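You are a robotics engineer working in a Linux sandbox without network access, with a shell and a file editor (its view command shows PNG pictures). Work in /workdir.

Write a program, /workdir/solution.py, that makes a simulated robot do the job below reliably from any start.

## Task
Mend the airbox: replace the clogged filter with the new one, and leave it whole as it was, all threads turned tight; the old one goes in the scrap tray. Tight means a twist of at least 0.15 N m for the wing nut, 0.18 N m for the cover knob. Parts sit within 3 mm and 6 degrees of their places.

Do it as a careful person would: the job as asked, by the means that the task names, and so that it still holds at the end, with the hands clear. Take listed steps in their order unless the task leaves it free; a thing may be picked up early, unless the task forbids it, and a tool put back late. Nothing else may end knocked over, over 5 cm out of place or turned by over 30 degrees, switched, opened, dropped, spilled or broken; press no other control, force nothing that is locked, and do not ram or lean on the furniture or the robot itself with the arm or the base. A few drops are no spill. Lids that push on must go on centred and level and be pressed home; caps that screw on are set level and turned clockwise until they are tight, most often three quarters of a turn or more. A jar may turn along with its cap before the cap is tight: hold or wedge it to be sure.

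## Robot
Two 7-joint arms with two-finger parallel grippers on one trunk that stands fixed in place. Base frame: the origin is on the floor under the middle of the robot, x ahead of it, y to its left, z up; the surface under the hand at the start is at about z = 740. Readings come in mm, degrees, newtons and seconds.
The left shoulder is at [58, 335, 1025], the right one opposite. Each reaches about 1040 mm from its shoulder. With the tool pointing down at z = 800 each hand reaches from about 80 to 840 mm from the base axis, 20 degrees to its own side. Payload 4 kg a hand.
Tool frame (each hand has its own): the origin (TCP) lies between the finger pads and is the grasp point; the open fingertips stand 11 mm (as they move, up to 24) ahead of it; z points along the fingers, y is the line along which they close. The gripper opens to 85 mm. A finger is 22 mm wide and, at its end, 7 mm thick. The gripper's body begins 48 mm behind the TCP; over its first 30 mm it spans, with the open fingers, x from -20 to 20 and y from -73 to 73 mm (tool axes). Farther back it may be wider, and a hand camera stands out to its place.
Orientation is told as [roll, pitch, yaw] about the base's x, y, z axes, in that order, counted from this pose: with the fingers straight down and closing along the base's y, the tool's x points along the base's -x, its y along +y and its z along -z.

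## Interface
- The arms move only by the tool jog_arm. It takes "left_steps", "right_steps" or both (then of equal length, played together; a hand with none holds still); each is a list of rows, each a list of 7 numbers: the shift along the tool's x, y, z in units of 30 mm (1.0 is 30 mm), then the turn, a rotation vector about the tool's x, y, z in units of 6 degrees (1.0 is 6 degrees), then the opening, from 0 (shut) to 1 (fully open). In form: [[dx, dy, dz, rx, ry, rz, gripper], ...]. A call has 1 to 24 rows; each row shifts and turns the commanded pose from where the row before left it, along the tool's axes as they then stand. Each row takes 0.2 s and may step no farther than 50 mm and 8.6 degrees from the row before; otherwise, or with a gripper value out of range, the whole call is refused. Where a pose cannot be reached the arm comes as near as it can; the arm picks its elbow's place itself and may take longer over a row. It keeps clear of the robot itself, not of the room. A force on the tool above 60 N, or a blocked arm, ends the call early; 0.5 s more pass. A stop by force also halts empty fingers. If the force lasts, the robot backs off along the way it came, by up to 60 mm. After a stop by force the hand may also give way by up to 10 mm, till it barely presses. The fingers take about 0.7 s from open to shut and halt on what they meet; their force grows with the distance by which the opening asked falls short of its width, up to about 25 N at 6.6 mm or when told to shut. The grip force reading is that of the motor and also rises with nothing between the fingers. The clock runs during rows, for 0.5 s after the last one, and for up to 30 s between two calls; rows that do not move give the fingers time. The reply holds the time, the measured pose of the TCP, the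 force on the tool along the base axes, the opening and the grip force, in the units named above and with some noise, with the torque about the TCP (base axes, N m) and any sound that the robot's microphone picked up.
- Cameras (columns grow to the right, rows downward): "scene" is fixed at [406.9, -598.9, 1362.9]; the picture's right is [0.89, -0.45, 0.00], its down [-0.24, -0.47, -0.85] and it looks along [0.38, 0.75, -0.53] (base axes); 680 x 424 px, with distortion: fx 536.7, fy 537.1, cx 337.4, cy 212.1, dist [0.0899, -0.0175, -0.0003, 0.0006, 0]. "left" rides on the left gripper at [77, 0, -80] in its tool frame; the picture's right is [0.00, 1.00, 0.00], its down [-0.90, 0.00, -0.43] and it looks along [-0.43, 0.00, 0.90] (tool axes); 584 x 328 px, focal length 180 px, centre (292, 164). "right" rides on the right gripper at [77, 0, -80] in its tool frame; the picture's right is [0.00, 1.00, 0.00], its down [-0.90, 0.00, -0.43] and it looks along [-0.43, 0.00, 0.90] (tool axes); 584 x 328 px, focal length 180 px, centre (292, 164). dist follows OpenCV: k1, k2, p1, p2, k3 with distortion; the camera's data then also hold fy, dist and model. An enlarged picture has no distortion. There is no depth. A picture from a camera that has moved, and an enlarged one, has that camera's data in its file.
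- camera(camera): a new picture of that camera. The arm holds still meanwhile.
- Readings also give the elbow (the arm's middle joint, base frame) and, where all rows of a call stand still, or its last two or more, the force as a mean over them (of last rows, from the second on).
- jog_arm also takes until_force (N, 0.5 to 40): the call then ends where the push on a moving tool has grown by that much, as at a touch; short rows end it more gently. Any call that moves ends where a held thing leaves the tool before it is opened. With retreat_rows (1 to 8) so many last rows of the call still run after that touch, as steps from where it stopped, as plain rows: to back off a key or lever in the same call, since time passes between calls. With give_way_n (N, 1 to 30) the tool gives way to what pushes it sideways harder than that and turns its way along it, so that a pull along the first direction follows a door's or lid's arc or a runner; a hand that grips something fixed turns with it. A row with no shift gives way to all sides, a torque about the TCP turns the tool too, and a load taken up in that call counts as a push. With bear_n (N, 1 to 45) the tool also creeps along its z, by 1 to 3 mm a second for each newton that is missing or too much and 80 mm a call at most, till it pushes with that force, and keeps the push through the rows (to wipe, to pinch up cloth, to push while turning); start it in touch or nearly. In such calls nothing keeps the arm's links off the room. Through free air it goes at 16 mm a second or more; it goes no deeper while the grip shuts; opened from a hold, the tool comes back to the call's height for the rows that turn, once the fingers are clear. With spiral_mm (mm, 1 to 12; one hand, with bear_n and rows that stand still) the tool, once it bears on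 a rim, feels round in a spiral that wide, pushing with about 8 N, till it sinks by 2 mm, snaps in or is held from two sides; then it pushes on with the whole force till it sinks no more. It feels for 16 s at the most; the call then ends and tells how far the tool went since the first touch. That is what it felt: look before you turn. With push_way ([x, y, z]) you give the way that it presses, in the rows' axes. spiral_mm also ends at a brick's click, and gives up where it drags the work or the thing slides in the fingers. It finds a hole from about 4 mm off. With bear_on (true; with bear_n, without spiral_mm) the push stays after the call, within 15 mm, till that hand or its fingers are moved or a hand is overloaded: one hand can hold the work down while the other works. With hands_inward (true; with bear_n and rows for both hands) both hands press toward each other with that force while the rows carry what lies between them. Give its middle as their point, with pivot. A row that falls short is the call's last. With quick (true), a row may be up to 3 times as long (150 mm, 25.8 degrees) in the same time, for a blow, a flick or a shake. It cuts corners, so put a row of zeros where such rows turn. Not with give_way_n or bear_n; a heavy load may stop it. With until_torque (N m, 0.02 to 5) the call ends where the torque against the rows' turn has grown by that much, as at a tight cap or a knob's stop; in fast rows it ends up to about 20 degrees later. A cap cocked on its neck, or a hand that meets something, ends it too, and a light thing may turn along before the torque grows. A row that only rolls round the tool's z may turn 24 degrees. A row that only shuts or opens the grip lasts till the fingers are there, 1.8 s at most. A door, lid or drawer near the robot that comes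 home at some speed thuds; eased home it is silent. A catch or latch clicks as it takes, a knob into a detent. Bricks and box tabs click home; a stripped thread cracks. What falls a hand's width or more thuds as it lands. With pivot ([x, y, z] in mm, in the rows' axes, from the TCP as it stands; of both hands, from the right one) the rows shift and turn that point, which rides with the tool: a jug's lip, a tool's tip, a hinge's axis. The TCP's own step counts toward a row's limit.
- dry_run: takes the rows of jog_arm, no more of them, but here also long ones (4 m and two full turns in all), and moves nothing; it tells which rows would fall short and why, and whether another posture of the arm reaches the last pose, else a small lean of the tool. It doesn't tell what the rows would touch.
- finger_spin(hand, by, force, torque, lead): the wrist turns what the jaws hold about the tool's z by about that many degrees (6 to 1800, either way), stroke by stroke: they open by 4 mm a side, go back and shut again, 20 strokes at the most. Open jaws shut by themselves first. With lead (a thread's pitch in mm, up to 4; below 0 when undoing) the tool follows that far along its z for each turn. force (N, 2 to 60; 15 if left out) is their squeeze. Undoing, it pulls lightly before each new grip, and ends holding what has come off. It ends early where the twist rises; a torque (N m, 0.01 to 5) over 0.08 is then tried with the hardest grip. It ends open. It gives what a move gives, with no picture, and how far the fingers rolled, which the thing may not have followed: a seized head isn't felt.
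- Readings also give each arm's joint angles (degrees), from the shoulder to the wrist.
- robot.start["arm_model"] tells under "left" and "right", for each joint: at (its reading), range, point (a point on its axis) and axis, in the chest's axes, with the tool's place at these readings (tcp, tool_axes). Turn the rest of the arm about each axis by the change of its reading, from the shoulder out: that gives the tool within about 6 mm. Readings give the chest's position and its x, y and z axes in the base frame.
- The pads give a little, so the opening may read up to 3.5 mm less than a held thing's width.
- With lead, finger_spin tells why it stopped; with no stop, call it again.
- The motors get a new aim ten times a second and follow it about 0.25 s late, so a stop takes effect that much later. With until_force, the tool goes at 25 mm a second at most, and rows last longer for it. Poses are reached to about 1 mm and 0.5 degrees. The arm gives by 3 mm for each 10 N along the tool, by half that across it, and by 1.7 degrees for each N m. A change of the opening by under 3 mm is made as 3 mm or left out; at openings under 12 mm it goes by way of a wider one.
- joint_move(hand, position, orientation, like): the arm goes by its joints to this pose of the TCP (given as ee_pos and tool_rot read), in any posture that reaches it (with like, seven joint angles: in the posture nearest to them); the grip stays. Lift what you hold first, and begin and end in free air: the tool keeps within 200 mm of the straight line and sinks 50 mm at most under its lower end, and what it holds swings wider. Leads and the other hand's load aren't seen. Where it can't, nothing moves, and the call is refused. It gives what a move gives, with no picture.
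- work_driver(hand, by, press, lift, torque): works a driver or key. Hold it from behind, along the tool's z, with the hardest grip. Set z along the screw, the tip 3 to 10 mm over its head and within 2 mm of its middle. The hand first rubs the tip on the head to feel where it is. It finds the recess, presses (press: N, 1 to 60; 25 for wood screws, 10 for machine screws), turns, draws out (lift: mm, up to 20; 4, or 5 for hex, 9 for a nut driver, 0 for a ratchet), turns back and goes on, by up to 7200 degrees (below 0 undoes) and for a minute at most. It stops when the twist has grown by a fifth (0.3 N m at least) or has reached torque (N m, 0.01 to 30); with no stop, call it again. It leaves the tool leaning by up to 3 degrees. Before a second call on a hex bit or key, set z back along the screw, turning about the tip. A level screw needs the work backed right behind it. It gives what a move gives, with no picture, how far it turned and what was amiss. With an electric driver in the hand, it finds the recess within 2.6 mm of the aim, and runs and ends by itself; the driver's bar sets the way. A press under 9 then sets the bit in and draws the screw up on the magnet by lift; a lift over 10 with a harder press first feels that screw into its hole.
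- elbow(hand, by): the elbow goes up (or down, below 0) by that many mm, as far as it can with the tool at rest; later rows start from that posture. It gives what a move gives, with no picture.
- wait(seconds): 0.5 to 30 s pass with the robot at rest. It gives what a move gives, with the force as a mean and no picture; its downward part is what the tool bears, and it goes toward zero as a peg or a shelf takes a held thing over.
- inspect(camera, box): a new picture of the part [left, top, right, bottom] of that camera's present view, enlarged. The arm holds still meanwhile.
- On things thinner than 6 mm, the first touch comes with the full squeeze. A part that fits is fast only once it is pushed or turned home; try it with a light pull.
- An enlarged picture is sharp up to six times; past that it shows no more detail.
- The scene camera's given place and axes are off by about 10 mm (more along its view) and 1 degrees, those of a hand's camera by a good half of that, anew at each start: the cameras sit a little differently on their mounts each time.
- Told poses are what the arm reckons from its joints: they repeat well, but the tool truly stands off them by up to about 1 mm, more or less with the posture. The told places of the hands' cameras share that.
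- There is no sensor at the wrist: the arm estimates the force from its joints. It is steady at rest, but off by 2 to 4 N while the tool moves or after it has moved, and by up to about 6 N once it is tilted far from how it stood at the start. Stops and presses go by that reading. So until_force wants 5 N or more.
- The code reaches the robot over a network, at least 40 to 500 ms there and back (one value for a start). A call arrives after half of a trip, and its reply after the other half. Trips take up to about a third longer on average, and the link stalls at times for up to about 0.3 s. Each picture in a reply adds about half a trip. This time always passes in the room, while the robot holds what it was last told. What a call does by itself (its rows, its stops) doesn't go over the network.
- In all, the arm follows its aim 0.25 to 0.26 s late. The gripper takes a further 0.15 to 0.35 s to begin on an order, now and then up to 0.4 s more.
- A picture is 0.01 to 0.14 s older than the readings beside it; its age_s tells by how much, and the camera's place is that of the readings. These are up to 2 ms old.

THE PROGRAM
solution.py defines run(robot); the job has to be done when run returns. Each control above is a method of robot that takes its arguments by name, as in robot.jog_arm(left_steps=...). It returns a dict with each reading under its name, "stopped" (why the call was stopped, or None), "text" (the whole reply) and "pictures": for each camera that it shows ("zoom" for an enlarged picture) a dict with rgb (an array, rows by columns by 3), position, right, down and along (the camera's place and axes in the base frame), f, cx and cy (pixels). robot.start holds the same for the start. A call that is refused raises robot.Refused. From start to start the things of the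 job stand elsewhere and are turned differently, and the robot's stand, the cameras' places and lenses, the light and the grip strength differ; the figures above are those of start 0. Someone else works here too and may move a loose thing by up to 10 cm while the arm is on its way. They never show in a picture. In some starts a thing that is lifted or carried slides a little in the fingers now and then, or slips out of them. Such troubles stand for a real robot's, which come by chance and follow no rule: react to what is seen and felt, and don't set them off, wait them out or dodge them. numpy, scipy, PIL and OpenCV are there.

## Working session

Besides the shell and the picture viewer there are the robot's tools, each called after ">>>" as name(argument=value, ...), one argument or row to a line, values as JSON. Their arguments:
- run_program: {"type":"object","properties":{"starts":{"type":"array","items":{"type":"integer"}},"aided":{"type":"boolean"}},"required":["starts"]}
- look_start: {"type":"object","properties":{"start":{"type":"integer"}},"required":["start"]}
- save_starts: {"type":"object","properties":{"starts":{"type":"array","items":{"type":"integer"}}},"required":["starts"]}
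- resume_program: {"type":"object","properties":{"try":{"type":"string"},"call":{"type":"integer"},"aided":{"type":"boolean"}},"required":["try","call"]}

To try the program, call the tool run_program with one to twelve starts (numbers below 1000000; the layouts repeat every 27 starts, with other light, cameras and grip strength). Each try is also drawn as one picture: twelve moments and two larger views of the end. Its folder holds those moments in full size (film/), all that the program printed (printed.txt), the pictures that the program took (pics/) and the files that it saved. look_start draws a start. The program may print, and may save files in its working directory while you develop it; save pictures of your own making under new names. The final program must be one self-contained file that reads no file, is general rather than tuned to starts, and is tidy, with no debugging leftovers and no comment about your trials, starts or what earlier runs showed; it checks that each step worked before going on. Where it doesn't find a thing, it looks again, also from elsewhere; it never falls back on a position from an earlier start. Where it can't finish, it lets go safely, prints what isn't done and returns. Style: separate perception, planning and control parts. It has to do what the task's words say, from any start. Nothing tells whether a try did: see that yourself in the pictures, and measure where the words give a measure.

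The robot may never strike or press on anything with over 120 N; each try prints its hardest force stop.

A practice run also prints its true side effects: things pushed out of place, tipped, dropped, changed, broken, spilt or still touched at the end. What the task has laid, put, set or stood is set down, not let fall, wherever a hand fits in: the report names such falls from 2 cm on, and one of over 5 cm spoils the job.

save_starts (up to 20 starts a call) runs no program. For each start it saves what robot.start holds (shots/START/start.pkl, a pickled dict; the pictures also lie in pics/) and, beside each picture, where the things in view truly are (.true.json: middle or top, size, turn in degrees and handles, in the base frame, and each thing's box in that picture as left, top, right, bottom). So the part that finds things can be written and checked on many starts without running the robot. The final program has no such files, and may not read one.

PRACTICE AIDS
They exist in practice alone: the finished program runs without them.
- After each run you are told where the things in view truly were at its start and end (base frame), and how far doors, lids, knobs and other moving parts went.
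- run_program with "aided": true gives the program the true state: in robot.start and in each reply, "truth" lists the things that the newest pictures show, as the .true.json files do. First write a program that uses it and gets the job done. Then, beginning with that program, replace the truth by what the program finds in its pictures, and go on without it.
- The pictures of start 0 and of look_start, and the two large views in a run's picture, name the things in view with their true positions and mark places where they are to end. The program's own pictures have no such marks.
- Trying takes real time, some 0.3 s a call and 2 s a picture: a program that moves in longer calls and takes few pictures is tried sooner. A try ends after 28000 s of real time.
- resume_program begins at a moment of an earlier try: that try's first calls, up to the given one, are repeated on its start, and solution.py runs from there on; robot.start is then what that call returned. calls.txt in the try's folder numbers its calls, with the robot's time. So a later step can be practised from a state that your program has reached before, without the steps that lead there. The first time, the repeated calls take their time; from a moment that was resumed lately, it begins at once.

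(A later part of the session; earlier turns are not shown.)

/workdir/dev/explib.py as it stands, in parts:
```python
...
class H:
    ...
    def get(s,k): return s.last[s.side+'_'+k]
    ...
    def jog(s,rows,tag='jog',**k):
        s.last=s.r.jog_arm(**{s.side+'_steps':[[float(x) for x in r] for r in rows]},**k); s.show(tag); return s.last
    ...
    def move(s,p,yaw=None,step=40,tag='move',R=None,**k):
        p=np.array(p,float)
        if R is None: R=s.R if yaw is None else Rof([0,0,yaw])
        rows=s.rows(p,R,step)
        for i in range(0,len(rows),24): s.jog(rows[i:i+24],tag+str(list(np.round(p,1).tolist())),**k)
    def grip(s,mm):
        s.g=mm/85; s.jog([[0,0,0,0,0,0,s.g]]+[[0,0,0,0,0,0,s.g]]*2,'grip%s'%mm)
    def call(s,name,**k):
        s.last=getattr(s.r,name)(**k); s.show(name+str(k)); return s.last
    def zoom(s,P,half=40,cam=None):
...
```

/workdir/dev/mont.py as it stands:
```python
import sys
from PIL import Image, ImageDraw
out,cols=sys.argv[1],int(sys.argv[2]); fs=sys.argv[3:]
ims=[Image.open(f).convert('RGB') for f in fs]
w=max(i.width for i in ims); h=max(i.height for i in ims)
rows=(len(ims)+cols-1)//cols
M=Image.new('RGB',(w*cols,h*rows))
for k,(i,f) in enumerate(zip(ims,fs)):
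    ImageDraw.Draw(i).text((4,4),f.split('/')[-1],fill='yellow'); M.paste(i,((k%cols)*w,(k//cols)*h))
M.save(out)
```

```bash
cd /workdir; grep -v "'name'" runs/008_start0/printed.txt | grep -v "TEXT: \[\"left joints allow" | sed 's/j7=.*\] //; s/the force on the tool.*//' | cut -c1-230; python3 dev/mont.py /tmp/a.png 3 $(ls runs/008_start0/pics/*zoom.png | head -12); tail -4 runs/008_start0/calls.txt
```

```text
move[600.0, 50.0, 915.0] t=505.2 p=[600.2, 50.2, 915.6] rot=[0.8, 0.1, -30.7] F=[0.4, 0.5, -2.1] M=[-0.16, 0.09, -0.06] w=38.1 gf=25.1 stopped=None
move[600.0, 50.0, 930.0] t=507.2 p=[599.9, 50.3, 929.1] rot=[0.1, 0.0, -59.7] F=[-0.6, 0.8, -1.9] M=[-0.11, -0.15, 0.07] w=38.1 gf=25.0 stopped=None
move[420.0, 200.0, 930.0] t=509.8 p=[422.0, 199.7, 930.8] rot=[-0.1, 0.0, -60.2] F=[0.6, 0.2, -0.2] M=[-0.06, -0.09, -0.09] w=38.1 gf=24.6 stopped=None
move[420.0, 200.0, 775.0] t=511.4 p=[419.2, 200.3, 774.9] rot=[-0.1, 0.0, -60.1] F=[-0.3, 0.4, 1.1] M=[-0.1, 0.04, 0.09] w=38.1 gf=24.8 stopped=None
move[420.0, 200.0, 752.0] t=512.8 p=[419.4, 200.2, 766.8] rot=[-0.1, 0.0, -60.2] F=[0.1, 0.4, -0.1] M=[0.03, 0.09, -0.03] w=38.1 gf=24.7 stopped=stopped in row 3 (left hand): 
grip55 t=515.4 p=[419.4, 200.1, 766.8] rot=[-0.1, 0.0, -60.2] F=[0.1, 0.1, -0.5] M=[0.04, 0.08, -0.02] w=54.9 gf=0.1 stopped=None
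move[420.0, 200.0, 810.0] t=516.4 p=[419.1, 200.9, 810.7] rot=[-0.1, -0.1, -60.2] F=[1.2, 1.2, -1.4] M=[-0.19, 0.19, -0.01] w=54.9 gf=0.1 stopped=None
move[420.0, 200.0, 930.0] t=518.4 p=[420.3, 199.0, 929.7] rot=[0.1, -0.2, -89.8] F=[0.2, 0.1, -1.5] M=[-0.07, -0.05, -0.04] w=54.9 gf=0.0 stopped=None
move[600.0, 50.0, 930.0] t=520.3 p=[600.1, 50.2, 928.0] rot=[-0.4, 0.4, -90.0] F=[0.0, 0.4, 0.0] M=[-0.1, 0.09, -0.03] w=54.9 gf=0.0 stopped=None
grip60 t=522.5 p=[599.8, 50.4, 928.0] rot=[-0.2, 0.2, -90.0] F=[-0.2, 0.1, -0.1] M=[-0.04, 0.06, -0.02] w=59.6 gf=0.0 stopped=None
move[600.0, 50.0, 845.0] t=526.5 p=[601.2, 50.2, 845.1] rot=[-0.3, 0.2, -90.0] F=[1.0, 1.3, 0.1] M=[-0.19, 0.16, 0.14] w=59.6 gf=0.1 stopped=None
grip0 t=528.4 p=[600.7, 50.1, 845.1] rot=[-0.4, 0.2, -90.0] F=[0.3, 1.6, 0.1] M=[-0.21, 0.06, 0.06] w=42.0 gf=24.0 stopped=None
move[600.0, 50.0, 915.0] t=532.4 p=[600.0, 49.8, 916.0] rot=[-0.3, 0.2, -90.0] F=[1.7, 1.7, -2.2] M=[-0.13, 0.22, -0.14] w=42.0 gf=25.2 stopped=None
move[420.0, 300.0, 915.0] t=536.0 p=[420.4, 299.0, 914.2] rot=[-0.1, 0.1, -90.1] F=[-1.2, 0.3, 0.7] M=[0.03, -0.16, -0.08] w=42.0 gf=25.1 stopped=None
move[420.0, 300.0, 775.0] t=538.2 p=[420.6, 300.8, 775.1] rot=[0.1, -0.1, -90.1] F=[-0.8, 0.4, -0.8] M=[-0.02, -0.05, -0.03] w=42.0 gf=24.6 stopped=None
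move[420.0, 300.0, 752.0] t=539.7 p=[420.2, 300.1, 765.1] rot=[0.1, -0.1, -90.1] F=[-0.9, 0.2, 0.9] M=[0.09, -0.09, -0.07] w=42.0 gf=25.0 stopped=stopped in row 4 (left hand): 
grip60 t=541.5 p=[420.4, 299.9, 765.1] rot=[0.1, -0.1, -90.1] F=[-0.8, 0.1, 0.9] M=[0.09, -0.1, -0.06] w=59.9 gf=0.0 stopped=None
move[420.0, 300.0, 810.0] t=542.6 p=[419.6, 300.0, 810.4] rot=[0.2, -0.1, -90.1] F=[-1.0, 0.1, -1.3] M=[0.02, -0.18, -0.07] w=59.9 gf=0.0 stopped=None
move[420.0, 300.0, 930.0] t=544.4 p=[420.0, 300.3, 929.6] rot=[0.3, -0.1, -90.1] F=[-0.1, -0.2, -1.1] M=[-0.04, -0.01, -0.2] w=59.9 gf=0.0 stopped=None
move[600.0, 50.0, 930.0] t=547.4 p=[601.0, 50.1, 928.7] rot=[-0.2, 0.4, -89.6] F=[0.4, 0.0, -0.6] M=[-0.02, 0.03, -0.04] w=59.9 gf=0.1 stopped=None
grip75 t=549.6 p=[600.1, 50.7, 928.7] rot=[-0.2, 0.4, -89.6] F=[0.4, -0.7, -0.5] M=[-0.01, -0.05, -0.1] w=75.3 gf=0.0 stopped=None
move[600.0, 50.0, 835.0] t=554.0 p=[599.8, 50.3, 835.0] rot=[-0.2, 0.4, -89.6] F=[0.1, -0.4, 1.8] M=[0.04, 0.18, 0.16] w=74.8 gf=0.1 stopped=None
grip50 t=556.4 p=[600.1, 49.9, 835.6] rot=[-0.2, 0.3, -89.6] F=[-0.1, -0.3, 2.0] M=[0.05, 0.14, 0.17] w=54.0 gf=19.8 stopped=None
move[600.0, 50.0, 850.0] t=559.0 p=[600.0, 50.1, 849.2] rot=[-0.2, 0.3, -89.6] F=[-0.8, 0.9, -2.5] M=[-0.09, -0.16, -0.05] w=54.0 gf=19.7 stopped=None
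move[600.0, 50.0, 960.0] t=564.1 p=[600.1, 49.7, 959.6] rot=[-0.1, 0.3, -89.6] F=[0.0, 1.2, -3.7] M=[-0.28, -0.01, -0.07] w=54.0 gf=19.1 stopped=None
move[710.0, 248.0, 960.0] t=566.0 p=[711.0, 247.8, 959.2] rot=[-0.2, -0.3, -75.2] F=[-0.5, 0.5, -1.1] M=[-0.14, -0.05, -0.07] w=54.0 gf=19.3 stopped=None
move[710.0, 248.0, 825.0] t=568.0 p=[710.1, 247.8, 825.2] rot=[0.0, 0.0, -75.2] F=[-1.1, -0.5, 0.2] M=[-0.03, 0.0, 0.05] w=54.0 gf=19.6 stopped=None
move[710.0, 248.0, 795.0] t=569.9 p=[710.6, 248.5, 809.5] rot=[-0.2, 0.1, -75.2] F=[-1.5, -1.0, 0.3] M=[0.02, -0.13, 0.03] w=54.0 gf=19.4 stopped=stopped in row 6 (left hand): 
grip75 t=571.6 p=[709.7, 249.2, 809.6] rot=[-0.1, 0.1, -75.2] F=[-0.4, -1.4, 0.2] M=[0.19, -0.02, 0.06] w=75.6 gf=0.0 stopped=None
move[710.0, 248.0, 930.0] t=573.1 p=[709.9, 246.3, 929.8] rot=[-0.1, 0.1, -75.2] F=[0.6, 1.6, -1.4] M=[-0.24, 0.13, 0.08] w=75.6 gf=0.0 stopped=None
move[600.0, 50.0, 930.0] t=574.9 p=[600.3, 50.5, 929.5] rot=[0.2, 0.5, -89.8] F=[0.1, 1.6, -1.0] M=[-0.27, 0.16, -0.15] w=75.6 gf=0.1 stopped=None
move[600.0, 50.0, 930.0] t=579.0 p=[600.2, 49.4, 929.2] rot=[-0.2, 0.1, -0.2] F=[-0.5, 0.7, -0.9] M=[-0.17, -0.02, 0.0] w=75.6 gf=0.1 stopped=None
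move[681.0, -111.0, 930.0] t=581.6 p=[651.6, -50.4, 929.6] rot=[-0.1, 0.0, -38.3] F=[-1.0, 0.5, -0.4] M=[-0.05, -0.23, 0.14] w=75.6 gf=0.1 stopped=None
     TEXT: ['left hand out of reach, approached as far as the arm can: row 6 (row 6: joint 4, 7 at its end (1 is at the shoulder); short by 21.0 mm and 7.0 degrees)', "left joints allow a turn about the tool's z of: [340.0, 0.0]"]
move[681.0, -111.0, 850.0] t=582.5 p=[652.1, -52.9, 927.5] rot=[-0.1, -0.2, -39.1] F=[-0.1, 1.1, 0.6] M=[-0.21, 0.07, 0.06] w=75.6 gf=0.1 stopped=None
     TEXT: ['left hand out of reach, approached as far as the arm can: row 1 (row 1: joint 4 at its end (1 is at the shoulder); short by 32.0 mm and 7.0 degrees)', "left joints allow a turn about the tool's z of: [340.0, 0.0]"]
move[681.0, -111.0, 805.0] t=589.3 p=[656.4, -63.2, 901.0] rot=[-0.3, -0.6, -39.2] F=[-1.2, 0.7, -0.9] M=[-0.23, -0.19, 0.02] w=75.6 gf=0.0 stopped=None
     TEXT: ['left hand out of reach, approached as far as the arm can: row 4 (row 4: joint 4, 7 at its end (1 is at the shoulder); short by 11.0 mm and 0.0 degrees)', "left joints allow a turn about the tool's z of: [340.0, 0.0]"]
grip50 t=591.0 p=[656.6, -63.6, 900.4] rot=[-0.2, -0.7, -39.3] F=[-0.7, 0.0, -0.5] M=[0.02, -0.05, -0.1] w=49.6 gf=0.0 stopped=None
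move[681.0, -111.0, 960.0] t=591.9 p=[656.4, -63.7, 901.4] rot=[-0.2, -0.7, -39.3] F=[-0.5, -0.6, -0.7] M=[0.13, -0.02, -0.02] w=49.6 gf=0.1 stopped=None
     TEXT: ['left hand out of reach, approached as far as the arm can: row 1 (row 1: joint 4, 7 at its end (1 is at the shoulder); short by 26.0 mm and 7.0 degrees)', "left joints allow a turn about the tool's z of: [340.0, 0.0]"]
move[600.0, 50.0, 960.0] t=594.7 p=[599.9, 49.4, 960.2] rot=[-0.2, -0.2, -90.1] F=[0.4, 0.5, -0.2] M=[-0.07, 0.11, 0.0] w=49.6 gf=0.0 stopped=None
move[600.0, 50.0, 960.0] t=595.5 p=[600.5, 50.4, 960.2] rot=[0.0, 0.4, -90.0] F=[0.6, 0.4, -0.5] M=[-0.09, 0.22, 0.04] w=49.6 gf=0.0 stopped=None
152 592.0 s camera
153 592.3 s inspect
154 594.7 s jog_arm
155 595.5 s jog_arm
```

View /tmp/a.png

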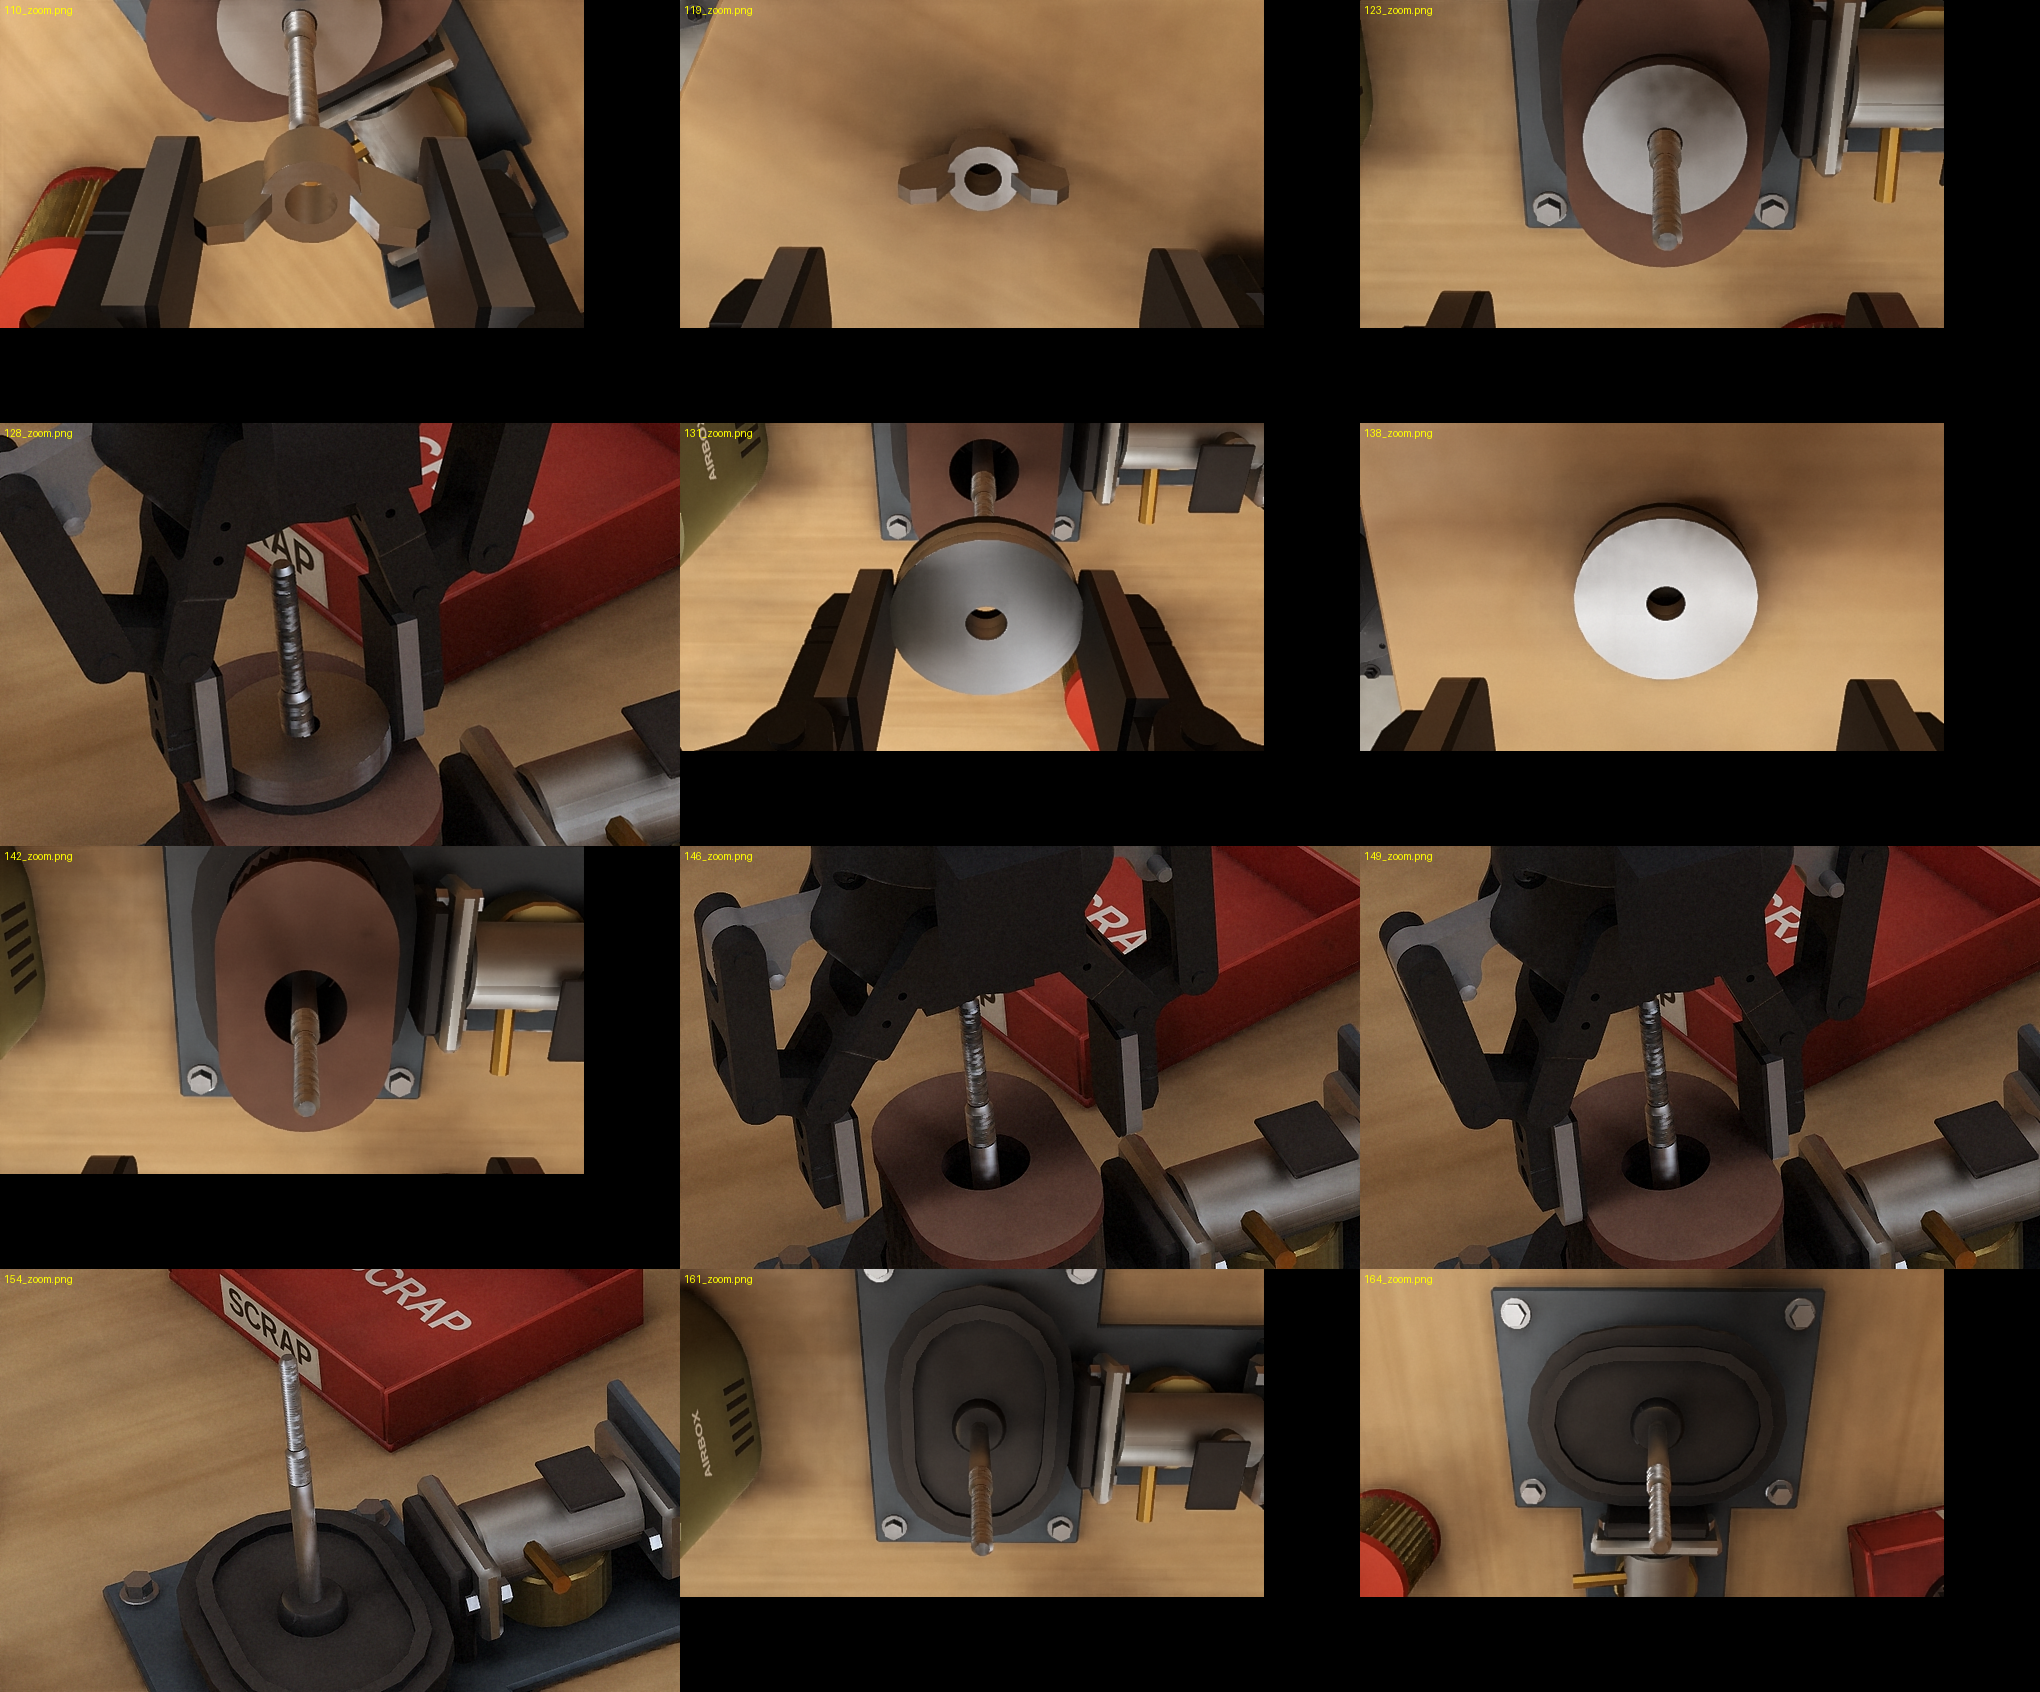

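```bash
cd /workdir/dev; cat >> explib.py <<'E'
    def sync(s): 
        s.last=s.r.wait(seconds=0.5)
    def tr(s,*names):
        r=s.r.camera(camera='scene'); r2=s.r.camera(camera=s.side)
        seen=set()
        for t in r['truth']+r2['truth']:
            if t['name'] in names and t['name'] not in seen: seen.add(t['name']); print('     TR',t['name'],t.get('centre'),t.get('yaw'),t.get('tilt'),t.get('foot_top_z'))
    def down(s,z,F=6,step=5,**k):
        p=s.p; n=math.ceil((p[2]-z)/step)
        return s.jog([[0,0,(p[2]-z)/n/30,0,0,0,s.g]]*n,'down%s'%z,until_force=F,**k)
    def fine(s,p,yaw):
        s.move(p,yaw)
E
cat > e6.py <<'E'
def run(robot):
    l=H(robot,'left',49.6/85); h=H(robot,'right',75/85)
    l.move([500,300,960],-90)
    h.sync()
    h.move([681,-111,930],60)
    h.move([681,-111,860],119)
    h.zoom([681,-111,790],50)
    h.move([681,-111,860],119)
    h.grip(66)
    h.down(806,8,10)
    h.grip(0)
    h.move([681,-111,960],119)
    h.zoom([681,-111,945],50)
    h.move([600,50,960],90)
    h.zoom([600,50,945],50)
    h.tr('new filter')
    h.down(825,8,10)
    h.tr('new filter')
    h.zoom([600,50,820],70,'scene')
    h.grip(66)
    h.move([600,50,960],90)
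    h.move([450,-300,1000],90)
    h=l; h.sync()
    h.grip(60)
    h.move([421,300,810],-90)
    h.down(765)
    h.grip(0)
    h.move([421,300,915],-90)
    h.move([600,50,915],-90)
    h.tr('sealing plate')
    h.down(838)
    h.tr('sealing plate')
    h.grip(56)
    h.move([600,50,930])
    h.move([420,200,930],-60)
    h.move([420,200,810],-60)
    h.down(767)
    h.grip(0)
    h.move([420,200,915],-60)
    h.move([600,50,915],-60)
    h.tr('wing nut')
    h.down(850)
    h.tr('wing nut')
    for i in range(5):
        r=h.call('finger_spin',hand='left',by=1800,lead=1.25,force=25,torque=0.25)
        h.tr('wing nut')
        h.zoom([600,50,840],40,'scene')
        if r['stopped']: break
E
cat explib.py e6.py > ../solution.py
```

```text
(no output)
```

>>> resume_program(
  try="runs/008_start0",
  call=155,
  aided=true,
)

```text
start 0: the program crashed; ended at 617 s after 13 calls; force stops 0; side effects: none; picture: runs/009_start0/film.png
truly, at the start (base frame, mm): new filter middle [681.0, -111.0, 765.0], turned -61.0 degrees; airbox cover middle [600.0, 50.0, 819.0], turned -90.0 degrees; cover knob middle [600.0, 50.0, 878.0], turned -90.0 degrees; scrap tray top [710.0, 248.0, 744.0], turned -75.0 degrees; scrap tray middle [710.0, 248.0, 755.0], turned -75.0 degrees
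truly, at the end (base frame, mm): new filter middle [662.0, -93.0, 765.0], turned -62.0 degrees; sealing plate middle [421.0, 300.0, 745.0], turned -90.0 degrees; airbox cover middle [451.0, 50.0, 789.0], turned -90.0 degrees; wing nut middle [420.0, 200.0, 749.0], turned 30.0 degrees; cover knob middle [500.0, 200.0, 750.0], turned 30.0 degrees; clogged filter middle [711.0, 248.0, 769.0], turned -76.0 degrees; scrap tray top [710.0, 248.0, 744.0], turned -75.0 degrees; scrap tray middle [710.0, 248.0, 755.0], turned -75.0 degrees; leaflet middle [936.0, 4.0, 873.0], turned -95.0 degrees
[0.0, -0.2, 49.6] F=[1.1, -1.2, 0.5] M=[0.09, 0.2, -0.06] w=75.3 gf=0.0 j7=[0.0, 78.5, -115.9, 53.0, 96.4, 117.3, 175.5] stopped=None
     TEXT: ['right hand out of reach, approached as far as the arm can: row 1 (row 1: joint 6, 7 at its end (1 is at the shoulder); short by 12.0 mm and 8.0 degrees)', "right joints allow a turn about the tool's z of: [350.0, 0.0]"]
grip66 t=606.2 p=[634.1, -120.4, 955.2] rot=[0.0, -0.2, 49.6] F=[1.0, -1.3, 0.5] M=[0.08, 0.18, -0.07] w=66.4 gf=0.2 j7=[0.0, 78.5, -115.9, 53.0, 96.4, 117.3, 175.5] stopped=None
     TEXT: ["right joints allow a turn about the tool's z of: [350.0, 0.0]"]
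down806 t=612.9 p=[634.1, -120.5, 807.2] rot=[0.0, -0.2, 49.6] F=[1.0, -0.2, 1.9] M=[-0.11, 0.08, 0.01] w=66.4 gf=0.4 j7=[-6.3, 85.0, -96.2, 65.1, 88.1, 97.6, 170.4] stopped=None
     TEXT: ["right joints allow a turn about the tool's z of: [350.0, 0.0]"]
grip0 t=615.1 p=[635.9, -120.4, 813.7] rot=[-0.3, -0.6, 49.4] F=[-0.1, -2.6, 9.7] M=[0.07, -0.12, -0.04] w=0.0 gf=15.1 j7=[-6.4, 84.4, -96.4, 65.1, 88.0, 97.6, 170.3] stopped=None
     TEXT: ["right joints allow a turn about the tool's z of: [350.0, 0.0]"]
move[681.0, -111.0, 960.0] t=616.0 p=[637.3, -120.5, 815.6] rot=[-0.1, -0.3, 53.8] F=[-0.1, 0.0, -0.7] M=[-0.05, 0.01, -0.02] w=0.0 gf=20.6 j7=[-5.9, 85.0, -97.9, 64.1, 89.0, 99.0, 175.2] stopped=stopped in row 2 (right hand): the held thing left the tool; the commanded pose is now the measured one
     TEXT: ['right hand out of reach, approached as far as the arm can: row 1 (row 1: joint 7 at its end (1 is at the shoulder); short by 7.0 mm and 3.0 degrees)', "right joints allow a turn about the tool's z of: [350.0, 0.0]", 'stopped in row 2 (right hand): the held thing left the tool; the commanded pose is now the measured one']
Traceback (most recent call last):
  File "solution.py", line 72, in run
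    h.zoom([681,-111,945],50)
    ~~~~~~^^^^^^^^^^^^^^^^^^^
  File "solution.py", line 45, in zoom
    r2=s.r.inspect(camera=cam,box=[int(max(0,u-h)),int(max(0,v-h)),int(min(W,u+h)),int(min(Hh,v+h))])
Refused: 3580 is not a number from 0 to 328
```

```bash
cd /workdir/dev; sed -i 's/h.move(\[681,-111,930\],60)/h.move([681,-111,930],-61)/; s/,119)/,-61)/g; s/h.move(\[600,50,960\],90)/h.move([600,50,960],-90)/g; s/\[450,-300,1000\],90/[450,-300,1000],-90/' e6.py; cat explib.py e6.py > ../solution.py
```

```text
(no output)
```

>>> resume_program(
  try="runs/008_start0",
  call=155,
  aided=true,
)

```text
start 0: the program ran to its end; ended at 862 s after 66 calls; force stops 0; side effects: ac wing is still touched; picture: runs/010_start0/film.png
truly, at the start (base frame, mm): new filter middle [681.0, -111.0, 765.0], turned -61.0 degrees; airbox cover middle [600.0, 50.0, 819.0], turned -90.0 degrees; cover knob middle [600.0, 50.0, 878.0], turned -90.0 degrees; scrap tray top [710.0, 248.0, 744.0], turned -75.0 degrees; scrap tray middle [710.0, 248.0, 755.0], turned -75.0 degrees
truly, at the end (base frame, mm): new filter middle [601.0, 50.0, 795.0], turned -90.0 degrees; sealing plate middle [600.0, 50.0, 825.0], turned -88.0 degrees; airbox cover middle [451.0, 50.0, 789.0], turned -90.0 degrees; wing nut middle [600.0, 50.0, 839.0], turned -4.0 degrees; clogged filter middle [711.0, 248.0, 769.0], turned -76.0 degrees; scrap tray top [710.0, 248.0, 744.0], turned -75.0 degrees; scrap tray middle [710.0, 248.0, 755.0], turned -75.0 degrees; leaflet middle [936.0, 4.0, 873.0], turned -95.0 degrees
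 {'name': 'sealing plate', 'centre': [600.0, 50.0, 825.0], 'size': [42.0, 42.0, 10.0], 'yaw': -88.0, 'tilt': 0, 'foot_top_z': [820.0, 830.0]}
      {'name': 'airbox cover', 'centre': [451.0, 50.0, 789.0], 'size': [112.0, 78.0, 98.0], 'yaw': -90.0, 'tilt': 0, 'foot_top_z': [740.0, 838.0]}
      {'name': 'wing nut', 'centre': [600.0, 50.0, 840.0], 'size': [38.0, 17.0, 18.0], 'yaw': 59.0, 'tilt': 0, 'foot_top_z': [831.0, 849.0]}
      {'name': 'clogged filter', 'centre': [711.0, 248.0, 769.0], 'size': [88.0, 54.0, 50.0], 'yaw': -76.0, 'tilt': 0, 'foot_top_z': [744.0, 794.0]}
      {'name': 'scrap tray', 'top': [710.0, 248.0, 744.0], 'size': [150.0, 120.0], 'yaw': -75.0}
      {'name': 'scrap tray', 'centre': [710.0, 248.0, 755.0], 'size': [160.0, 130.0, 30.0], 'yaw': -75.0, 'tilt': 0, 'foot_top_z': [740.0, 770.0]}
      {'name': 'leaflet', 'centre': [936.0, 4.0, 873.0], 'size': [420.0, 193.0, 265.0], 'yaw': -95.0, 'tilt': 0, 'foot_top_z': [740.0, 1005.0]}
finger_spin{'hand': 'left', 'by': 1800, 'lead': 1.25, 'force': 25, 'torque': 0.25} t=860.5 p=[599.6, 49.9, 856.7] rot=[0.1, 0.7, 148.4] F=[-1.5, -0.6, 0.0] M=[0.15, 0.01, 0.13] w=16.0 gf=24.6 j7=[25.9, 49.5, -2.9, 65.5, 2.3, 64.4, 2.9] stopped=the grip shut on nothing
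     TEXT: ['fingers rolled: 398.0', 'strokes: 4', 'stopped: the grip shut on nothing']
     TR wing nut [600.0, 50.0, 839.0] -4.0 0 [830.0, 848.0]
      {'name': 'new filter', 'centre': [601.0, 50.0, 795.0], 'size': [88.0, 54.0, 50.0], 'yaw': -90.0, 'tilt': 0, 'foot_top_z': [770.0, 820.0]}
      {'name': 'sealing plate', 'centre': [600.0, 50.0, 825.0], 'size': [42.0, 42.0, 10.0], 'yaw': -88.0, 'tilt': 0, 'foot_top_z': [820.0, 830.0]}
      {'name': 'airbox cover', 'centre': [451.0, 50.0, 789.0], 'size': [112.0, 78.0, 98.0], 'yaw': -90.0, 'tilt': 0, 'foot_top_z': [740.0, 838.0]}
      {'name': 'wing nut', 'centre': [600.0, 50.0, 839.0], 'size': [38.0, 17.0, 18.0], 'yaw': -4.0, 'tilt': 0, 'foot_top_z': [830.0, 848.0]}
      {'name': 'clogged filter', 'centre': [711.0, 248.0, 769.0], 'size': [88.0, 54.0, 50.0], 'yaw': -76.0, 'tilt': 0, 'foot_top_z': [744.0, 794.0]}
      {'name': 'scrap tray', 'top': [710.0, 248.0, 744.0], 'size': [150.0, 120.0], 'yaw': -75.0}
      {'name': 'scrap tray', 'centre': [710.0, 248.0, 755.0], 'size': [160.0, 130.0, 30.0], 'yaw': -75.0, 'tilt': 0, 'foot_top_z': [740.0, 770.0]}
      {'name': 'leaflet', 'centre': [936.0, 4.0, 873.0], 'size': [420.0, 193.0, 265.0], 'yaw': -95.0, 'tilt': 0, 'foot_top_z': [740.0, 1005.0]}
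```

```bash
cd /workdir; cat > dev/pr.sh <<'E'
grep -v "'name'" $1/printed.txt | grep -v "TEXT: \[\"[a-z]* joints allow" | sed 's/j7=.*\] stopped/st/; s/the force on the tool.*//; s/st=None//' | cut -c1-250
E
bash dev/pr.sh runs/010_start0 | tail -52; python3 dev/mont.py /tmp/a.png 3 $(ls runs/010_start0/pics/*zoom.png | head -12); cat runs/010_start0/calls.txt | tail -22
```

```text
move[500.0, 300.0, 960.0] t=597.8 p=[499.8, 300.7, 958.3] rot=[0.2, -0.1, -90.2] F=[0.1, -0.1, -1.1] M=[0.02, 0.1, 0.09] w=49.6 gf=0.0 
move[681.0, -111.0, 930.0] t=602.0 p=[682.4, -111.4, 931.7] rot=[0.0, 0.0, -60.9] F=[0.5, -1.3, 0.1] M=[0.1, -0.01, -0.08] w=75.3 gf=0.1 
move[681.0, -111.0, 860.0] t=603.2 p=[679.8, -110.9, 858.5] rot=[-0.1, -0.1, -60.8] F=[0.3, -0.6, -1.1] M=[-0.05, 0.07, -0.01] w=75.3 gf=0.1 
move[681.0, -111.0, 860.0] t=604.6 p=[681.2, -110.5, 860.1] rot=[-0.1, 0.0, -61.3] F=[0.8, 0.3, -0.6] M=[-0.21, 0.19, -0.08] w=75.3 gf=0.0 
grip66 t=607.0 p=[681.4, -110.7, 859.6] rot=[-0.1, 0.0, -61.3] F=[1.1, -0.2, -0.3] M=[-0.11, 0.25, -0.07] w=66.4 gf=0.1 
down806 t=609.8 p=[681.1, -110.7, 805.6] rot=[-0.1, 0.0, -61.3] F=[-0.5, 0.4, 0.2] M=[-0.13, -0.06, 0.02] w=66.4 gf=0.1 
grip0 t=611.5 p=[680.8, -110.7, 805.6] rot=[-0.1, 0.0, -61.3] F=[-0.3, 0.6, 0.2] M=[-0.21, -0.03, 0.02] w=54.0 gf=24.8 
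move[681.0, -111.0, 960.0] t=613.0 p=[680.2, -111.4, 960.9] rot=[0.1, 0.0, -60.9] F=[-0.1, -0.7, -1.1] M=[-0.04, 0.0, 0.04] w=54.0 gf=24.1 
move[600.0, 50.0, 960.0] t=615.1 p=[601.5, 50.3, 959.9] rot=[0.2, -0.1, -89.9] F=[0.2, -0.4, 0.7] M=[-0.08, 0.0, -0.08] w=54.0 gf=24.6 
     TR new filter [601.0, 50.0, 919.0] -90.0 0 [894.0, 944.0]
down825 t=622.3 p=[601.0, 50.7, 835.5] rot=[0.1, 0.0, -89.8] F=[-0.5, -0.6, 0.5] M=[0.05, 0.07, 0.0] w=54.0 gf=25.0 st=stopped in row 14 (right hand): 
     TR new filter [601.0, 50.0, 795.0] -90.0 0 [770.0, 820.0]
grip66 t=625.0 p=[601.0, 50.9, 835.5] rot=[0.1, 0.1, -90.2] F=[0.2, -0.5, -0.1] M=[0.06, 0.09, 0.01] w=66.4 gf=0.0 
move[600.0, 50.0, 960.0] t=626.5 p=[600.2, 49.5, 960.5] rot=[0.1, 0.1, -90.2] F=[-0.4, 0.0, -0.9] M=[-0.15, 0.02, -0.07] w=66.4 gf=0.0 
move[450.0, -300.0, 1000.0] t=629.4 p=[451.4, -301.1, 1000.1] rot=[-0.2, 0.0, -89.7] F=[0.0, 0.8, -1.1] M=[-0.24, -0.01, -0.02] w=66.4 gf=0.1 
grip60 t=632.2 p=[499.6, 300.0, 958.4] rot=[0.2, 0.0, -90.2] F=[-0.8, -0.2, -0.9] M=[0.02, -0.09, -0.11] w=60.8 gf=0.0 
move[421.0, 300.0, 810.0] t=634.6 p=[421.9, 299.4, 809.9] rot=[-0.1, 0.0, -90.2] F=[-0.3, 1.4, -1.9] M=[-0.26, -0.06, -0.01] w=60.8 gf=0.1 
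down765 t=637.1 p=[422.1, 299.7, 764.6] rot=[-0.1, 0.0, -90.1] F=[-0.1, -0.1, 0.6] M=[-0.06, -0.12, 0.04] w=60.8 gf=0.0 
grip0 t=638.8 p=[422.0, 299.6, 764.8] rot=[-0.1, 0.0, -90.1] F=[-0.4, 0.2, 0.7] M=[-0.14, -0.04, 0.04] w=42.0 gf=24.8 
move[421.0, 300.0, 915.0] t=640.3 p=[419.8, 299.8, 915.1] rot=[-0.1, 0.1, -90.2] F=[1.4, 0.3, -1.3] M=[-0.13, 0.21, 0.01] w=42.0 gf=24.6 
move[600.0, 50.0, 915.0] t=643.5 p=[600.9, 51.2, 916.7] rot=[0.2, 0.0, -89.6] F=[-0.1, 1.6, -0.5] M=[-0.26, -0.03, 0.01] w=42.0 gf=24.8 
     TR sealing plate [601.0, 51.0, 897.0] -90.0 0 [892.0, 902.0]
down838 t=647.2 p=[600.8, 50.6, 866.0] rot=[0.1, 0.1, -89.6] F=[-1.0, 1.7, 0.5] M=[-0.22, -0.15, 0.03] w=42.0 gf=24.3 st=stopped in row 13 (left hand): 
     TR sealing plate [601.0, 51.0, 846.0] -90.0 1 [841.0, 852.0]
grip56 t=649.4 p=[601.3, 52.0, 866.1] rot=[0.1, 0.0, -89.6] F=[-1.2, 0.9, 0.6] M=[-0.17, -0.17, 0.0] w=56.0 gf=0.2 
move[600.0, 50.0, 930.0] t=651.3 p=[599.8, 49.6, 929.2] rot=[0.1, 0.1, -89.6] F=[-1.4, 0.1, -0.2] M=[-0.01, -0.16, -0.03] w=56.0 gf=0.0 
move[420.0, 200.0, 930.0] t=653.9 p=[421.5, 199.6, 929.8] rot=[-0.2, -0.1, -60.3] F=[-0.4, 0.6, -0.9] M=[-0.09, 0.05, -0.09] w=56.0 gf=0.1 
move[420.0, 200.0, 810.0] t=655.2 p=[420.0, 200.5, 810.3] rot=[-0.1, -0.1, -59.9] F=[0.1, 0.5, 0.1] M=[0.03, -0.05, 0.08] w=56.0 gf=0.1 
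down767 t=657.7 p=[420.2, 200.8, 766.2] rot=[-0.1, -0.2, -59.9] F=[0.0, -0.4, 0.3] M=[0.23, -0.09, 0.0] w=56.0 gf=0.0 
grip0 t=659.5 p=[420.3, 200.8, 766.5] rot=[-0.1, -0.2, -59.9] F=[0.1, -0.3, 0.5] M=[0.22, -0.1, 0.0] w=38.1 gf=25.2 
move[420.0, 200.0, 915.0] t=661.2 p=[419.8, 199.0, 915.3] rot=[0.2, 0.2, -59.9] F=[-0.4, 0.6, -1.7] M=[-0.15, -0.18, -0.06] w=38.1 gf=24.6 
move[600.0, 50.0, 915.0] t=663.8 p=[599.3, 49.7, 915.7] rot=[0.2, 0.1, -59.9] F=[-0.8, 1.5, -0.2] M=[-0.13, -0.12, -0.03] w=38.1 gf=24.7 
     TR wing nut [600.0, 50.0, 898.0] 30.0 0 [889.0, 907.0]
down850 t=667.5 p=[599.6, 50.0, 864.5] rot=[0.2, 0.1, -59.9] F=[-0.1, 1.0, 0.5] M=[-0.2, -0.06, 0.15] w=38.1 gf=24.8 st=stopped in row 13 (left hand): 
     TR wing nut [600.0, 50.0, 847.0] 30.0 0 [838.0, 856.0]
finger_spin{'hand': 'left', 'by': 1800, 'lead': 1.25, 'force': 25, 'torque': 0.25} t=737.5 p=[600.0, 49.9, 861.8] rot=[0.1, -0.4, -10.5] F=[0.6, 1.1, -1.2] M=[-0.26, 0.17, 0.02] w=56.0 gf=0.1 
     TEXT: ['fingers rolled: 1030.0', 'strokes: 6']
     TR wing nut [600.0, 50.0, 843.0] 79.0 0 [834.0, 852.0]
finger_spin{'hand': 'left', 'by': 1800, 'lead': 1.25, 'force': 25, 'torque': 0.25} t=801.0 p=[600.0, 49.6, 860.1] rot=[-0.4, -0.2, -30.6] F=[-1.0, -0.3, -2.2] M=[0.0, 0.05, 0.0] w=56.8 gf=0.1 
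     TEXT: ['fingers rolled: 740.0', 'strokes: 5']
     TR wing nut [600.0, 50.0, 840.0] 59.0 0 [831.0, 849.0]
finger_spin{'hand': 'left', 'by': 1800, 'lead': 1.25, 'force': 25, 'torque': 0.25} t=860.5 p=[599.6, 49.9, 856.7] rot=[0.1, 0.7, 148.4] F=[-1.5, -0.6, 0.0] M=[0.15, 0.01, 0.13] w=16.0 gf=24.6 st=the grip shut on nothing
     TEXT: ['fingers rolled: 398.0', 'strokes: 4', 'stopped: the grip shut on nothing']
     TR wing nut [600.0, 50.0, 839.0] -4.0 0 [830.0, 848.0]
200 661.2 s jog_arm
201 663.8 s jog_arm
202 664.0 s camera
203 664.2 s camera
204 667.5 s jog_arm
205 667.7 s camera
206 668.0 s camera
207 737.5 s finger_spin
208 737.7 s camera
209 738.0 s camera
210 738.2 s camera
211 738.5 s inspect
212 801.0 s finger_spin
213 801.2 s camera
214 801.5 s camera
215 801.7 s camera
216 802.0 s inspect
217 860.5 s finger_spin
218 860.7 s camera
219 860.9 s camera
220 861.2 s camera
221 861.4 s inspect
```

View /tmp/a.png

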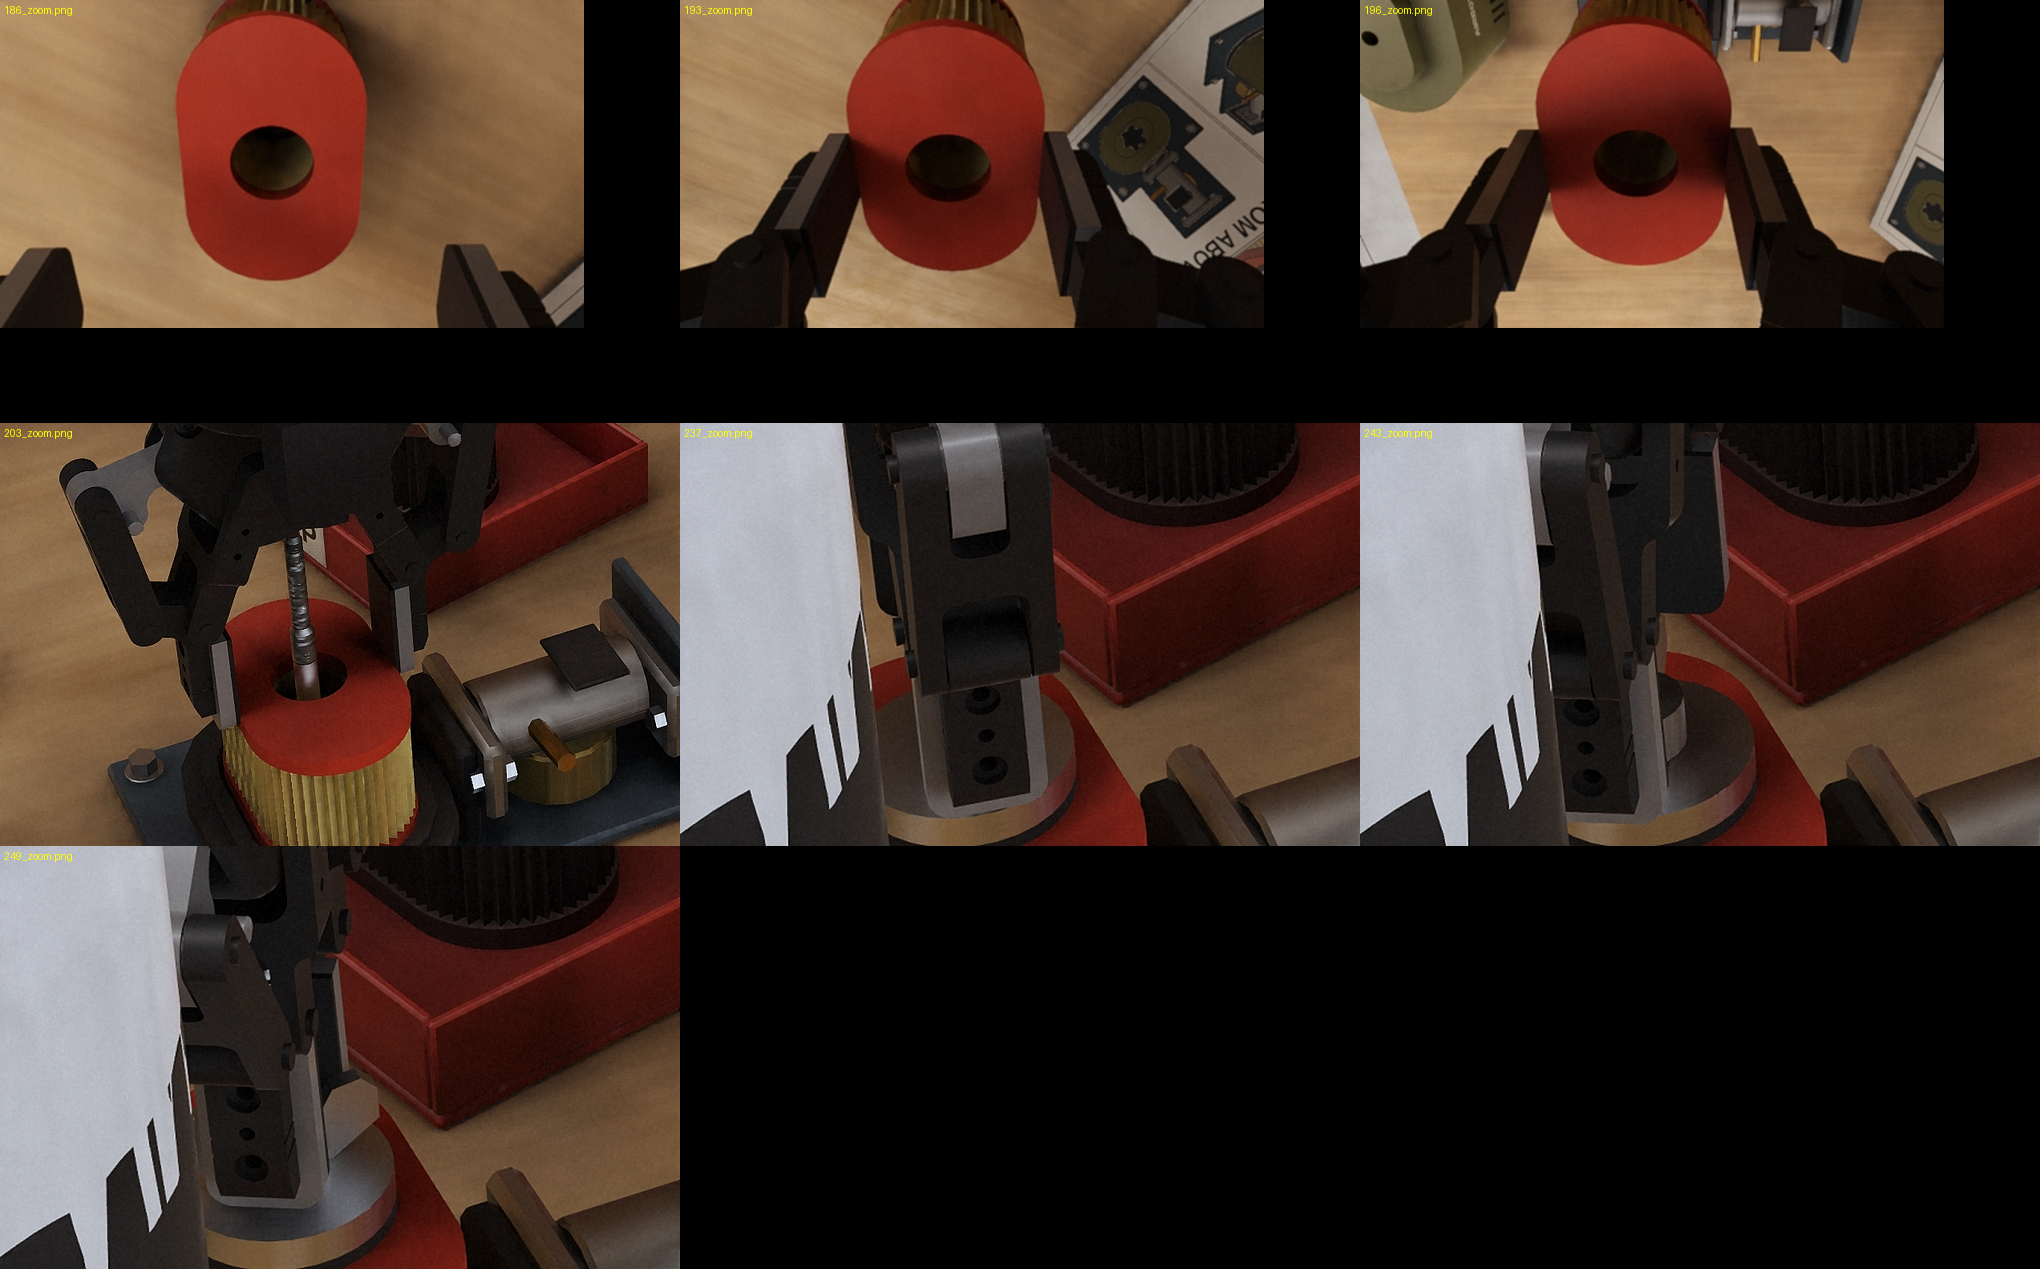

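```bash
cd /workdir/dev; cat > e7.py <<'E'
def run(robot):
    h=H(robot,'left',56/85)
    def turn(deg,**k):
        n=math.ceil(abs(deg)/k.pop('per',20))
        h.jog([[0,0,0,0,0,deg/n/6,h.g]]*n,'turn%s'%deg,**k)
    # wings at 59: closing axis must be 149 -> yaw 59 (+180)
    turn(90)
    h.jog([[0,0,3/30,0,0,0,h.g]])
    h.tr('wing nut')
    h.grip(0)
    h.zoom([600,50,840],30)
    turn(180,per=12,until_torque=0.2)
    h.tr('wing nut')
    h.grip(50); turn(-180); h.grip(0)
    turn(150,per=12,until_torque=0.2)
    h.tr('wing nut')
    h.grip(50); turn(-180); h.grip(0)
    for i in range(30):
        h.jog([[0,0,0,0,0,6/6,h.g]]+[[0,0,0,0,0,0,h.g]]*3,'step')
        if i%3==0: h.tr('wing nut')
    h.tr('wing nut')
E
cat explib.py e7.py > ../solution.py
```

```text
(no output)
```

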